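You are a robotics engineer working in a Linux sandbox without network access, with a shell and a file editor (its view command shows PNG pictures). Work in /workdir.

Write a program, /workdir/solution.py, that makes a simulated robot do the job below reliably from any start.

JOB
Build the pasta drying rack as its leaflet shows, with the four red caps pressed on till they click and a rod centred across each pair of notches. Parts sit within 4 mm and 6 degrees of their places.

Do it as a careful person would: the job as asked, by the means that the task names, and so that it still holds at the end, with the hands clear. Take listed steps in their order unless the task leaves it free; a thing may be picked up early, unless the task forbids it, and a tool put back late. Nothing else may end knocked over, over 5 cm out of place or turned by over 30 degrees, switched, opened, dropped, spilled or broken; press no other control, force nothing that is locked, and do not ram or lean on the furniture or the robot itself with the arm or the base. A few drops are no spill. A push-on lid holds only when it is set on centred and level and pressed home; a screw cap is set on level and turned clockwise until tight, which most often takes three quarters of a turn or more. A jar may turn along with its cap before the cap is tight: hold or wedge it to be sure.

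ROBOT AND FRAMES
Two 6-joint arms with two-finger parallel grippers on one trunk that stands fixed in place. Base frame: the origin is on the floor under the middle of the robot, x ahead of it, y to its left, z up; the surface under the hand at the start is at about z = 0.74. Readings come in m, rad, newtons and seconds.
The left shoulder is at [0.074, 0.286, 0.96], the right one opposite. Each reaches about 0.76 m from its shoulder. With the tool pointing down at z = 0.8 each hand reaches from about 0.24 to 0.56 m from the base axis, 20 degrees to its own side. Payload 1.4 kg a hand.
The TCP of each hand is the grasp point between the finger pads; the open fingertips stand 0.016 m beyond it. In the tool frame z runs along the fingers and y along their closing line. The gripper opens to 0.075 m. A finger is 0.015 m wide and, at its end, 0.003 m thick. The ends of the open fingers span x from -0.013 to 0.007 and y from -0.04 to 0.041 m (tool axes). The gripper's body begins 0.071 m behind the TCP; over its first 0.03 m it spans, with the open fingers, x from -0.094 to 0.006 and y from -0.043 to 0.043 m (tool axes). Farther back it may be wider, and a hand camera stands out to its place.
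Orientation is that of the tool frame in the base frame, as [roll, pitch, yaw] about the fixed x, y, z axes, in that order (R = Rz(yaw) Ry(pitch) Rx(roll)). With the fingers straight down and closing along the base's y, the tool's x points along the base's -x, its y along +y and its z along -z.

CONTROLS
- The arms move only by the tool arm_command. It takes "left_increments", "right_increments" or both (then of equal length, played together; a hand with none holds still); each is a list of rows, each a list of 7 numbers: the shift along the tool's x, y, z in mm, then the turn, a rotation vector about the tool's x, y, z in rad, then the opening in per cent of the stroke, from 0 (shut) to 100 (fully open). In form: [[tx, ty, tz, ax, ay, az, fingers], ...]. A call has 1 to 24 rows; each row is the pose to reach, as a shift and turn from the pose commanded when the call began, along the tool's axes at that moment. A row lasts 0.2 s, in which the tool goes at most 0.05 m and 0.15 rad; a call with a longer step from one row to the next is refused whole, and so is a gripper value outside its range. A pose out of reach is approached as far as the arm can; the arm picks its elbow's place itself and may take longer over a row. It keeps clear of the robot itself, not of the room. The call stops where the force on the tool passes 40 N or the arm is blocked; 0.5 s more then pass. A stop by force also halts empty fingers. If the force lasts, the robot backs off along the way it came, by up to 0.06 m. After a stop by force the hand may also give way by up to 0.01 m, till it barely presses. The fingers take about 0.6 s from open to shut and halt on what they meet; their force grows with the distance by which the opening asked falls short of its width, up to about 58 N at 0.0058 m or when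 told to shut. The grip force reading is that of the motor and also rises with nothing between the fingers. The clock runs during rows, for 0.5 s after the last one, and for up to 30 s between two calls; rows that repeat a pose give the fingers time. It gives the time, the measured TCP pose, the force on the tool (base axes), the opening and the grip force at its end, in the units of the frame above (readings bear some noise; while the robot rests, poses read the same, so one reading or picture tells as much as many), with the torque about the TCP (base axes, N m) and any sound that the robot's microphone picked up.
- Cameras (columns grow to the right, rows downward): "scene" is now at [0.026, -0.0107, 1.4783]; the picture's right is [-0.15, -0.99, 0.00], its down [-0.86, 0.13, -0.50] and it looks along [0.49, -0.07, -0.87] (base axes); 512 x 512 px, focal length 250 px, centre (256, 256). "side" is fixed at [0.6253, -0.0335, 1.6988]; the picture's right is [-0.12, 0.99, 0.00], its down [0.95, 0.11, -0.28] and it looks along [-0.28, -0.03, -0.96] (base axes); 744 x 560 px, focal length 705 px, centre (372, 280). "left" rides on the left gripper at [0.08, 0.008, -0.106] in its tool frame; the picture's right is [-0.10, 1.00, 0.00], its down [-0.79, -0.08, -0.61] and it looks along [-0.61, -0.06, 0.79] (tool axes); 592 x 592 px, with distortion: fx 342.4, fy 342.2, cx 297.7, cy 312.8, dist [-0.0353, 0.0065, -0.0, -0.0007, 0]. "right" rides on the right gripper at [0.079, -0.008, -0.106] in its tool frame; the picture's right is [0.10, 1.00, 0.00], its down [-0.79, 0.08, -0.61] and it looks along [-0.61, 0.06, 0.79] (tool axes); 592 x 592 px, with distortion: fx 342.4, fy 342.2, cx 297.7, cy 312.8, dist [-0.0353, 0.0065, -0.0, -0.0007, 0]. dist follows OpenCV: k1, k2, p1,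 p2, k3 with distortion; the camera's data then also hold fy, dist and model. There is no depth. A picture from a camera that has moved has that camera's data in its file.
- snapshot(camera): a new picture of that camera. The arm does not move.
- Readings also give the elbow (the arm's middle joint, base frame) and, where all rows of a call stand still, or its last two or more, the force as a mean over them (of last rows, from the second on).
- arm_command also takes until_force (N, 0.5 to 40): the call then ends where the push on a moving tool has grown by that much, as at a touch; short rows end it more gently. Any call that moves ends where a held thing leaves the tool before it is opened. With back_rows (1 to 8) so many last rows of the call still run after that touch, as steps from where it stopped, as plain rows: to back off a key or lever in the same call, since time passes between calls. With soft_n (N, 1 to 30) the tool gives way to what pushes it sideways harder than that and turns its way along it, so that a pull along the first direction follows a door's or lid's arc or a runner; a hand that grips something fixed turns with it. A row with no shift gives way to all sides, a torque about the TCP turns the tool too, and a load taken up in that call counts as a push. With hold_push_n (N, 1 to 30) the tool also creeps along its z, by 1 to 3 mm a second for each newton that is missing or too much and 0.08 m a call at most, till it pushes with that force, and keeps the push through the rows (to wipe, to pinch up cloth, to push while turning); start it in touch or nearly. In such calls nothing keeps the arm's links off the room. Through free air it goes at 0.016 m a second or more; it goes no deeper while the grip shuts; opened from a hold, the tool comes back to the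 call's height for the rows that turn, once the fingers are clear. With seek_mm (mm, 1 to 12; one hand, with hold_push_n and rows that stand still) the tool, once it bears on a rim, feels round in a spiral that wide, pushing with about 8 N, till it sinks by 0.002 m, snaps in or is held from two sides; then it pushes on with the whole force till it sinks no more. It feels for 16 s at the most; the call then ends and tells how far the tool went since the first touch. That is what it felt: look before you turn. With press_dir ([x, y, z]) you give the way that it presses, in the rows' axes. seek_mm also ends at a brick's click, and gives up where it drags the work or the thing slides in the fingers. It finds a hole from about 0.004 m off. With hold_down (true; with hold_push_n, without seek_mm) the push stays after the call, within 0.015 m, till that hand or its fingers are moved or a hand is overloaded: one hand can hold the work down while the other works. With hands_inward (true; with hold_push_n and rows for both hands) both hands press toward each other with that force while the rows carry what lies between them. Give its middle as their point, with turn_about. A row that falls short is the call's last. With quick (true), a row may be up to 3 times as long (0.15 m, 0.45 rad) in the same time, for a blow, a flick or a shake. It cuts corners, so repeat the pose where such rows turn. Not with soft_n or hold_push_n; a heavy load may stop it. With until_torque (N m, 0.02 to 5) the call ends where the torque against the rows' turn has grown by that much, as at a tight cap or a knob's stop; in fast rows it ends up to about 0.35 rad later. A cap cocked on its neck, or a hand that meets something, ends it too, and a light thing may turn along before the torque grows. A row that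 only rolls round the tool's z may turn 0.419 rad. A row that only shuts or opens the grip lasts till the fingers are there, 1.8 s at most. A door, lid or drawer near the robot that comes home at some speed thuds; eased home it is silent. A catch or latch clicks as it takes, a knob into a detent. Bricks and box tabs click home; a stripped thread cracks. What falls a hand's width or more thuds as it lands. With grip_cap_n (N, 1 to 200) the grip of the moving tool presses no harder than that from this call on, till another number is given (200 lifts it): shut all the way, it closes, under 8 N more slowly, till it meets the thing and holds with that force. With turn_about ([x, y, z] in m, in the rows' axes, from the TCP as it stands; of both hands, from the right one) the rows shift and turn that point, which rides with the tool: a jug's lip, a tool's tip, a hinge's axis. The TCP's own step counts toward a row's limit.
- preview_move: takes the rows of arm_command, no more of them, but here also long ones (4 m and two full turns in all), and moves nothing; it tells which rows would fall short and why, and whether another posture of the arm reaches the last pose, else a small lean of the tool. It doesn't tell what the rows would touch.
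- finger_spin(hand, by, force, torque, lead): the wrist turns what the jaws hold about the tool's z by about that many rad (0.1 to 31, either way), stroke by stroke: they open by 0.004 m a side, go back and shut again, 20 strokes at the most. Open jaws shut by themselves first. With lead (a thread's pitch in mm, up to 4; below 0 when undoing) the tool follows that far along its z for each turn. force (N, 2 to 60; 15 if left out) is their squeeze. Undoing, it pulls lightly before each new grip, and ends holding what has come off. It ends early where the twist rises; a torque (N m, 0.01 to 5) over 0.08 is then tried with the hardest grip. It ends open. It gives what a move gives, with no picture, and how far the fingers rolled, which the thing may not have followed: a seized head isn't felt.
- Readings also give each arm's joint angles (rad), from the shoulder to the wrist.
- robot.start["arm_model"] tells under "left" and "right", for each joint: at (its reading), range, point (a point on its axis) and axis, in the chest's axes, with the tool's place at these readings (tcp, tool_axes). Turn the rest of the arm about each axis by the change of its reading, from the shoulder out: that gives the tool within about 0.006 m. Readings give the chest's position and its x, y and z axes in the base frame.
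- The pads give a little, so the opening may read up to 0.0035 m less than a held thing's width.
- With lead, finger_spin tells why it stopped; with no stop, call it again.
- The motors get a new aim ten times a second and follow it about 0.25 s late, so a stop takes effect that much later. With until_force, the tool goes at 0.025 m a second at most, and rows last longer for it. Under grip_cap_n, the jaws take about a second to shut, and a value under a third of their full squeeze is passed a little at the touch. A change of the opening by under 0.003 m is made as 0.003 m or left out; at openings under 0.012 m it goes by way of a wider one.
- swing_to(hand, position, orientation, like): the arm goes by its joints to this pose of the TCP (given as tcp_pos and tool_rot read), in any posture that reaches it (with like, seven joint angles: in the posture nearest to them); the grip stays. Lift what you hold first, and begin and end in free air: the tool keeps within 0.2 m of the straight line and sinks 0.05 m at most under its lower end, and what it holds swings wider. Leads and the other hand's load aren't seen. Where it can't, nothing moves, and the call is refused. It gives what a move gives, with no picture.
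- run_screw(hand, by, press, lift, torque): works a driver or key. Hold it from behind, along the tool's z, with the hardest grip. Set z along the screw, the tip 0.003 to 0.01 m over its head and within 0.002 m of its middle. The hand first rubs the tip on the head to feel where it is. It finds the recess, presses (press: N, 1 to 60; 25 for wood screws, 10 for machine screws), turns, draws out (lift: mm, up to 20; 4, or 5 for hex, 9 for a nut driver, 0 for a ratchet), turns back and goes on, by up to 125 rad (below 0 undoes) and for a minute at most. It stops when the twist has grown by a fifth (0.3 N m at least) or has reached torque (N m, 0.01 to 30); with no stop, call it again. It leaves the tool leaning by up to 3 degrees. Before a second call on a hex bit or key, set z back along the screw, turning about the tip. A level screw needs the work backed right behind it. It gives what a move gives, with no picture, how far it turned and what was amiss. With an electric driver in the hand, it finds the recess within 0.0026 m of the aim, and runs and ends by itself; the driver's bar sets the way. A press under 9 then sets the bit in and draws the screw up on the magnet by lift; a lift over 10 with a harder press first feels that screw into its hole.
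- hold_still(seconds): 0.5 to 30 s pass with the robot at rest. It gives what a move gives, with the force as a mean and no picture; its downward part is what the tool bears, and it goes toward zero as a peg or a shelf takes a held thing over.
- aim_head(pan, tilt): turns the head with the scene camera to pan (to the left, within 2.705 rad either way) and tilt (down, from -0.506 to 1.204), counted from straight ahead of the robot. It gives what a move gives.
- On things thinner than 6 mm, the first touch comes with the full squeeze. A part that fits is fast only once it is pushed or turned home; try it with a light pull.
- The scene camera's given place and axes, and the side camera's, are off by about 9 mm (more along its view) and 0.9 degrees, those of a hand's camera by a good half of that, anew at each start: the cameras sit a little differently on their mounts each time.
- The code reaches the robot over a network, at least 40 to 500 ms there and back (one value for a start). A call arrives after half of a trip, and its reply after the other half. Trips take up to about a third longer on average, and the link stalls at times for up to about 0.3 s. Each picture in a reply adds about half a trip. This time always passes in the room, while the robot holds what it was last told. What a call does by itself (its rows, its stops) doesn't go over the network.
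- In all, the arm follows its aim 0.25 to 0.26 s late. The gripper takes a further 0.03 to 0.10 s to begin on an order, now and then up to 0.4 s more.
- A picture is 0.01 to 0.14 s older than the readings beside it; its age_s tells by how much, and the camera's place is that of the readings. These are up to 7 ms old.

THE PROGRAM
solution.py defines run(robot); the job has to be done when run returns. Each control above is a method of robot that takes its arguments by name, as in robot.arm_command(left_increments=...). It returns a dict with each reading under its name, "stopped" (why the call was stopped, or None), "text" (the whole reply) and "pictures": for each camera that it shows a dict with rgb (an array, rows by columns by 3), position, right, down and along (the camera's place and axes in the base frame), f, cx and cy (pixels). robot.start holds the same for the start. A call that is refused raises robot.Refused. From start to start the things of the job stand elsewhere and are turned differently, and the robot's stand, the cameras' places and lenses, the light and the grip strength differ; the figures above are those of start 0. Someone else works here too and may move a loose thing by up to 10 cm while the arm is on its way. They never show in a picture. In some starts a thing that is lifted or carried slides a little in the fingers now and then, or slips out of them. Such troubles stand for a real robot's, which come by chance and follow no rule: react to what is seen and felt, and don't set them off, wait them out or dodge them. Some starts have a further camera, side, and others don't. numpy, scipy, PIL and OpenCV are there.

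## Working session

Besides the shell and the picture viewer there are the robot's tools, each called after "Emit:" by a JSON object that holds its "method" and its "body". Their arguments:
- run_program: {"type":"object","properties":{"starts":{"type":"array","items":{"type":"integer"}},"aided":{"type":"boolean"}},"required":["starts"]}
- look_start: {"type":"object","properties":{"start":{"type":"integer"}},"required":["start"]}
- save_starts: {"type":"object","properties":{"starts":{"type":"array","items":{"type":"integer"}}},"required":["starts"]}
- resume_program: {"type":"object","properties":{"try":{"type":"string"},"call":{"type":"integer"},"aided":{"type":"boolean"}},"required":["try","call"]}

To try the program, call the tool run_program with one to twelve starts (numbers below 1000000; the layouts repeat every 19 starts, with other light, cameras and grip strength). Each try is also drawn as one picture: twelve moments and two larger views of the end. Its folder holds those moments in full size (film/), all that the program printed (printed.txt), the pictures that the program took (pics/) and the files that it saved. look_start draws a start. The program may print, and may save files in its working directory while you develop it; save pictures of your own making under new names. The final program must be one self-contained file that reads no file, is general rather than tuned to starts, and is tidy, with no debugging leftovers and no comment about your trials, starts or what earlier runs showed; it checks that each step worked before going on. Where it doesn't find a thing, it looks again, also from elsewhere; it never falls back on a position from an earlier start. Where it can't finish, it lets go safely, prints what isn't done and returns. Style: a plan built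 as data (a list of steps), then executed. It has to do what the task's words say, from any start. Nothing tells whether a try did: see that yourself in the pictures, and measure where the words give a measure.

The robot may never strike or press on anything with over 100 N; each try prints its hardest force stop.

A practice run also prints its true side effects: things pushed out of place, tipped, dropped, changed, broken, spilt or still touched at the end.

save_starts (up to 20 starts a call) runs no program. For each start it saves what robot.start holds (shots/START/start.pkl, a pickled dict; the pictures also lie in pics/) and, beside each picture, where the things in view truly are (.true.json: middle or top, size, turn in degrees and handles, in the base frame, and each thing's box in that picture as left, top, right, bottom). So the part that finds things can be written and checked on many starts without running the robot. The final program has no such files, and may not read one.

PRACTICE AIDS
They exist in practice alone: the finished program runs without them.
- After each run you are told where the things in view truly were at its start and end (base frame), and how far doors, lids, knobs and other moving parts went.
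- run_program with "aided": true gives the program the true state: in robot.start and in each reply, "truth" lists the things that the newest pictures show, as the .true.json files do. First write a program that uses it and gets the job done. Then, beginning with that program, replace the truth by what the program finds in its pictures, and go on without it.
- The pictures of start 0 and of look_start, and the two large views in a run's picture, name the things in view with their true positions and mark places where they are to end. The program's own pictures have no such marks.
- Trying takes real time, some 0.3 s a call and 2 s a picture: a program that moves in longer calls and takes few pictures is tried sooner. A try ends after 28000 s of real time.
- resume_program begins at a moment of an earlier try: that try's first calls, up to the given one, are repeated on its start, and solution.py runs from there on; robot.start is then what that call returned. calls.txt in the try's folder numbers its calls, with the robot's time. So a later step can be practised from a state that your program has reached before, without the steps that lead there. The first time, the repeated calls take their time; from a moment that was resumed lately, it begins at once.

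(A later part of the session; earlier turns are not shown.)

```bash
cd /workdir; for f in runs/03[0-2]_start*/printed.txt runs/02[6-9]_start*/printed.txt; do echo -n "$f "; grep -h "sightings" $f | tr '\n' ' '; echo; done | sed 's/runs.//; s/.printed.txt//' | tr -d "'," | head -80; cat src/d_view.py
```

```text
030_start51 
031_start57 
031_start58 
031_start59 
031_start60 
031_start61 
031_start62 
031_start63 
031_start64 
031_start65 
031_start66 
032_start67 
032_start68 
032_start69 
032_start70 
032_start71 
032_start72 
032_start73 
032_start74 
032_start75 
032_start76 
032_start77 
032_start78 
026_start3 
027_start10 
027_start11 
027_start12 
027_start13 
027_start14 
027_start15 
027_start16 
027_start17 
027_start7 
027_start8 
028_start18 
028_start8 
028_start9 
029_start38 
029_start39 
029_start40 
029_start41 
029_start44 
029_start46 
029_start47 
029_start48 
029_start50 
029_start51 
029_start55 
029_start56 

# ---------------------------------------------------------------- pictures

Outline = namedtuple('Outline', 'points normals channels')
Fit = namedtuple('Fit', 'step information matched share outline')
# Up to this distance from the camera, a part may lie in the hand's shade or glare and show no colour.
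NEAR = 0.16


def ramp(value, low, high):
    return np.clip((value - low) / (high - low), 0, 1)


def sample(image, pixels, how=cv2.INTER_LINEAR):
    """The image at a two-dimensional array of pixel positions."""
    return cv2.remap(np.float32(image), np.float32(pixels), None, how, borderMode=cv2.BORDER_REPLICATE)


def chroma(rgb):
    logs = np.log(cv2.GaussianBlur(rgb.astype(np.float32), (0, 0), 0.9) + 2)
    return logs[..., 0] - logs[..., 1], logs[..., 1] - logs[..., 2], logs.mean(-1)


def colour_cast(rgb):
    """The chroma of the commonest near-grey in a picture of the table."""
    u, v, light = chroma(rgb)
    lit = light > np.percentile(light, 55)
    counts, us, vs = np.histogram2d(u[lit], v[lit], 50, [(-0.25, 0.25)] * 2)
    i, j = np.unravel_index(ndimage.gaussian_filter(counts, 1.5).argmax(), counts.shape)
    return us[i:i + 2].mean(), vs[j:j + 2].mean()


def camera_pose(picture):
    u, _, v = np.linalg.svd(np.array([picture['right'], picture['down'], picture['along']]).T)
    pose = shift(*picture['position'])
    pose[:3, :3] = u @ v
    return pose


class View:
    """A hand camera's picture, with maps of the parts' colours, and the stance that it was taken from."""

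    def __init__(self, picture, cast, stance, mount, opening):
        self.picture, self.stance, self.mount, self.opening = picture, stance, mount, opening
        self.rgb = picture['rgb']
        self.size = np.array(self.rgb.shape[1::-1])
        self.focal = np.array([picture['f'], picture.get('fy', picture['f'])])
        self.centre = np.array([picture['cx'], picture['cy']]) - 0.5
        self.dist = picture.get('dist', np.zeros(5))
        u, v, light = chroma(self.rgb)
        u, v = u - cast[0], v - cast[1]
        tan, red = ramp(v - 1.45 * u, -0.16, -0.09), ramp(u - 1.5 * v, 0.15, 0.35)
        wood = ramp(u + v, 0.15, 0.4) * ramp(u, 0.06, 0.14) * (1 - red)
        dark = ramp(np.percentile(light[::4, ::4], 80) - light, 0.4, 0.7)
        self.maps = np.array([wood * tan, red, wood * (1 - tan), light / 0.7, *np.maximum([wood * tan, red], dark)],
                             np.float16)

    @property
    def pose(self):
        return self.stance.pose @ self.mount.local

    def linearised(self):
        tool, slope = self.stance.linearised()
        pose = tool @ self.mount.local
        slope[:, self.mount.index] += adjoint(pose)
        return pose, slope

    def distort(self, flat):
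        x, y = flat[..., 0], flat[..., 1]
        k1, k2, p1, p2, k3 = self.dist
        r = np.minimum(x * x + y * y, 3.0)
        gain = 1 + r * (k1 + r * (k2 + r * k3))
        return np.stack([x * gain + 2 * p1 * x * y + p2 * (r + 2 * x * x),
                         y * gain + p1 * (r + 2 * y * y) + 2 * p2 * x * y], -1)

    def pixels(self, points):
        """Where points, given in the camera's axes, fall in the picture."""
        return self.distort(points[..., :2] / np.maximum(points[..., 2:], 1e-3)) * self.focal + self.centre

    def rays(self, pixels):
        """The directions of pixels, in the camera's axes."""
        flat = seen = (pixels - self.centre) / self.focal
        for _ in range(5):
            flat = flat + seen - self.distort(flat)
        return unit(np.c_[flat, np.ones(len(flat))])

    def inside(self, pixels, border=4):
        return ((pixels >= border) & (pixels < self.size - border - 1)).all(-1)

    def pixel_motions(self, relative, points):
        """The pixels of a thing's points, and how they move with a small motion of the thing in its own axes."""
        pixels = self.pixels(carry(relative, points))
        moved = [self.pixels(carry(relative @ twist(step), points)) for step in np.eye(6) * 1e-5]
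        return pixels, (np.stack(moved, -1) - pixels[..., None]) / 1e-5

    def fingertips(self):
        """The pixels of the two open fingers' tips, in a picture whose background is light throughout."""
        light, tips = np.float32(self.maps[BRIGHT]), []
        tool = inverse(self.mount.local)
        for tip in FINGER_TIPS:
            x, y = self.pixels(carry(tool, tip)).astype(int)
            patch = np.exp(0.7 * light[y - 45:y + 70, x - 70:x + 70])
            dark = patch < (np.percentile(patch, 3) + np.percentile(patch, 50)) / 2
            labels = ndimage.label(dark)[0]
            rows, columns = np.nonzero(labels == np.bincount(labels[dark]).argmax())
            tips.append([x - 70 + columns[rows < rows.min() + 3].mean(), y - 45 + rows.min() - 1.0])
        return np.array(tips)

    def holes(self):
        """The middles of the dark ellipses in brown wood, lit or shaded."""
        red, found, ring = cv2.GaussianBlur(np.float32(self.rgb[..., 0]), (0, 0), 0.7), [], circle(1, n=24)[:, :2]
        for size, darkness in ((31, 0.55), (11, 0.55), (31, 0.35)):
            around = cv2.morphologyEx(red, cv2.MORPH_CLOSE, cv2.getStructuringElement(cv2.MORPH_ELLIPSE, (size, size)))
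            labels = ndimage.label(red < darkness * around)[0]
            for number, window in enumerate(ndimage.find_objects(labels), 1):
                rows, columns = np.nonzero(ndimage.binary_fill_holes(labels[window] == number))
                spots = np.c_[columns + window[1].start, rows + window[0].start]
                if not 8 < len(spots) < 900 or any(np.linalg.norm(spots.mean(0) - hole) < 4 for hole in found):
                    continue
                spread, axes = np.linalg.eigh(np.cov(spots.T) + np.eye(2) / 12)
                radii, middle = 2 * np.sqrt(spread), spots.mean(0)
                wood = middle + ring * (1.15 * radii + 2) @ axes.T
                if (len(spots) > 0.85 * np.pi * radii.prod() and radii[1] < 3.5 * radii[0] and self.inside(wood).all()
                        and np.mean(sample(self.maps[BROWN], wood[None]) > 0.3) > 0.85):
                    normals = unit(ring / radii @ axes.T)
                    rim = middle + ring * radii @ axes.T
                    rim += normals * self.edges(rim, normals)[0][:, None]
                    found.append(cv2.fitEllipse(rim.astype(np.float32))[0])
        return np.array(found).reshape(-1, 2)

    def edges(self, pixels, normals):
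        """Along each normal, the offset of the nearest clear change of colour, and its steepness."""
        steps, across = np.arange(-4, 4.1, 0.5), normals[:, ::-1] * [1, -1]
        line = pixels[:, None] + normals[:, None] * steps[:, None]
        lines = np.vstack([line + k * across[:, None] for k in (-1, 0, 1)])
        profile = sample(self.rgb, lines, cv2.INTER_CUBIC).reshape(3, *line.shape[:2], 3).mean(0)
        steep, steps = np.linalg.norm(profile[:, 2:] - profile[:, :-2], axis=2), steps[2:-2]
        before, here, after = steep[:, :-2], steep[:, 1:-1], steep[:, 2:]
        peaks = here * ((here >= before) & (here > after))
        best = np.arange(len(pixels)), (peaks * np.exp(-steps ** 2 / 8)).argmax(1)
        curve = np.maximum(2 * here[best] - before[best] - after[best], 1e-6)
        return steps[best[1]] + np.clip(0.25 * (after[best] - before[best]) / curve, -0.25, 0.25), peaks[best]

    def contrasts(self, pixels, outline, reach):
        """How much more of the expected colour lies just inside an outline than just outside it, and how well the
        light bears that out: brown wood may be black in the shade, and tan wood tints what is dark beside it."""
        sides = [np.clip(np.rint(pixels + d * outline.normals).astype(int), 0, self.size - 1) for d in (-reach, reach)]
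        own, other, light, beside = (np.float32(self.maps[channel, side[..., 1], side[..., 0]])
                                     for channel in (outline.channels, BRIGHT) for side in sides)
        way = np.select([outline.channels == BROWN, outline.channels == TAN], [-1, own * (light > beside)])
        return np.clip(own - other, -1, 1), way * np.clip(light - beside, -1, 1)

    def outline(self, shape, relative, others):
        """Points on the edges of a shape that should show clearly among other pieces, all in the camera's axes."""
        loops = [(circle(r, z) + [x, y, 0], BRIGHT) for x, y, z, r in shape.holes
                 if (inverse(relative)[2, 3] - z) * (z - shape.middle[2]) > 0]
        loops += [(solid.corners, shape.colour) for solid in shape.solids]
        points, normals, channels = [np.zeros((0, 3))], [np.zeros((0, 2))], []
        for corners, channel in loops:
            corners = corners[carry(relative, corners)[:, 2] > 0.02]
            if len(corners) < 3:
                continue
            seen = carry(relative, corners)
            flat = seen[:, :2] / seen[:, 2:]
            ring = cv2.convexHull(flat.astype(np.float32), returnPoints=False).ravel()
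            ring = np.r_[ring, ring[0]]
            lengths = np.linalg.norm(np.diff(flat[ring], axis=0), axis=1) * self.focal[0]
            marks = np.r_[0, np.cumsum(np.minimum(np.minimum(lengths / 2, 4 + lengths / 10), 60))]
            at = np.arange(0.5, marks[-1] - 0.01)
            here, ahead = (np.stack([np.interp(at + d, marks, c) for c in corners[ring].T], 1) for d in (0, 0.01))
            along = self.pixels(carry(relative, ahead)) - self.pixels(carry(relative, here))
            points.append(here)
            normals.append(unit(along[:, ::-1] * [1, -1]) * (-1 if channel == BRIGHT else 1))
            channels += [channel] * len(at)
        points, normals, channels = np.vstack(points), np.vstack(normals), np.array(channels, int)
        pixels, distance = self.pixels(carry(relative, points)), np.linalg.norm(carry(relative, points), axis=1)
        keep = self.inside(pixels)
        points, normals, channels, pixels, distance = (a[keep] for a in (points, normals, channels, pixels, distance))
        if not keep.any():
            return Outline(points, normals, channels)
        scene = Scene([(shape, relative)] + others)
        within, _ = scene.hit(self.rays(pixels - 2 * normals))
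        beyond, depth = scene.hit(self.rays(pixels + 3 * normals))
        free = (scene.colours[beyond] != shape.colour) & (depth > distance - 0.012)
        keep = (within == 0) & np.where(channels == BRIGHT, beyond == 0, free)
        near = (channels < BROWN) & (distance < NEAR) & (depth > distance + 0.02) & (scene.colours[beyond] == OTHER)
        channels[near] += NEAR_TAN
        return Outline(points[keep], normals[keep], channels[keep])

    def fit(self, shape, relative, spread, others):
        """Fits a shape to the picture. Its pose may differ from relative by spread @ step, for a step of about unit
        size. Gives None where too little of it is in sight."""
        outline = self.outline(shape, relative, others)
        if len(outline.points) < 12:
            return None
        fit = self.refine(shape, relative, spread, others, rough_step([(self, relative, outline)], spread))
        if not fit or fit.share < 0.92:
            stay = self.refine(shape, relative, spread, others, np.zeros(6))
            fit = stay if not fit or stay and stay.share > fit.share else fit
        return fit

    def refine(self, shape, relative, spread, others, step):
        """Draws a shape's outline onto the edges next to it. Blur may swell the outline and the holes a little."""
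        for _ in range(2):
            outline = self.outline(shape, relative @ twist(spread @ step), others)
            if len(outline.points) < 12:
                return None
            pixels, motions = self.pixel_motions(relative @ twist(spread @ step), outline.points)
            offsets, steepness = self.edges(pixels, outline.normals)
            colour, light = self.contrasts(pixels + outline.normals * offsets[:, None], outline, 2)
            clear = (steepness > 2.5) & ((colour > 0.2) | (light > 0.5))
            near = np.linalg.norm(carry(relative, outline.points), axis=1) < NEAR
            clear |= (steepness > 8) & near & (shape.colour != BROWN)
            slope = np.einsum('ni,nij->nj', outline.normals, motions) @ spread
            swell = 0.3 * np.c_[outline.channels == BRIGHT, outline.channels != BRIGHT]
            offsets, slope = offsets + slope @ step, np.c_[slope, swell]
            unknown, noise = np.r_[step, 0, 0], 0.2 * np.sqrt(max(1, clear.sum() / 15))
            for width in (3.0, 2.0, 1.5, 1.2, 1.2):
                weight = clear * np.maximum(1 - ((offsets - slope @ unknown) / width) ** 2, 0) ** 2 / noise ** 2
                normal = slope.T * weight @ slope + np.eye(8)
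                unknown = np.linalg.solve(normal, slope.T * weight @ offsets)
            step = unknown[:6]
        matched = clear & (np.abs(offsets - slope @ unknown) < 0.8)
        return Fit(step, np.linalg.inv(np.linalg.inv(normal)[:6, :6]), matched.sum(), matched.mean(), outline)


def rough_step(sights, spread):
    """The step at which a shape's outline best parts its colour from the surroundings, by a narrowing search. Each
    sight is a view with the shape's pose and outline in it."""
    probes, doubts = [], []
    for view, relative, outline in sights:
        outline = Outline(*(field[::len(field) * len(sights) // 160 + 1] for field in outline))
        pixels, motions = view.pixel_motions(relative, outline.points)
        probes.append((view, outline, pixels, motions @ spread))
        doubts += list(np.linalg.norm(np.einsum('ni,nij->nj', outline.normals, motions @ spread), axis=1))
    best, width, doubt, random = np.zeros((1, 6)), 1.6, np.percentile(doubts, 90), np.random.default_rng(0)
    while width * doubt > 0.7:
        steps = np.vstack([best, best[random.integers(len(best), size=900)] + width * random.normal(size=(900, 6))])
        score, reach = 0.0, np.clip(0.4 * width * doubt, 1.5, 5)
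        for view, outline, pixels, motions in probes:
            moved = pixels + np.einsum('nij,hj->hni', motions, steps, optimize=True)
            colour, light = view.contrasts(moved, outline, reach)
            score += np.where(outline.channels == BROWN, colour + 0.6 * light, np.maximum(colour, light)).sum(1)
        best, width = steps[np.argsort(0.004 * (steps ** 2).sum(1) - score / len(doubts))[:12]], width * 0.55
    return best[0]
```

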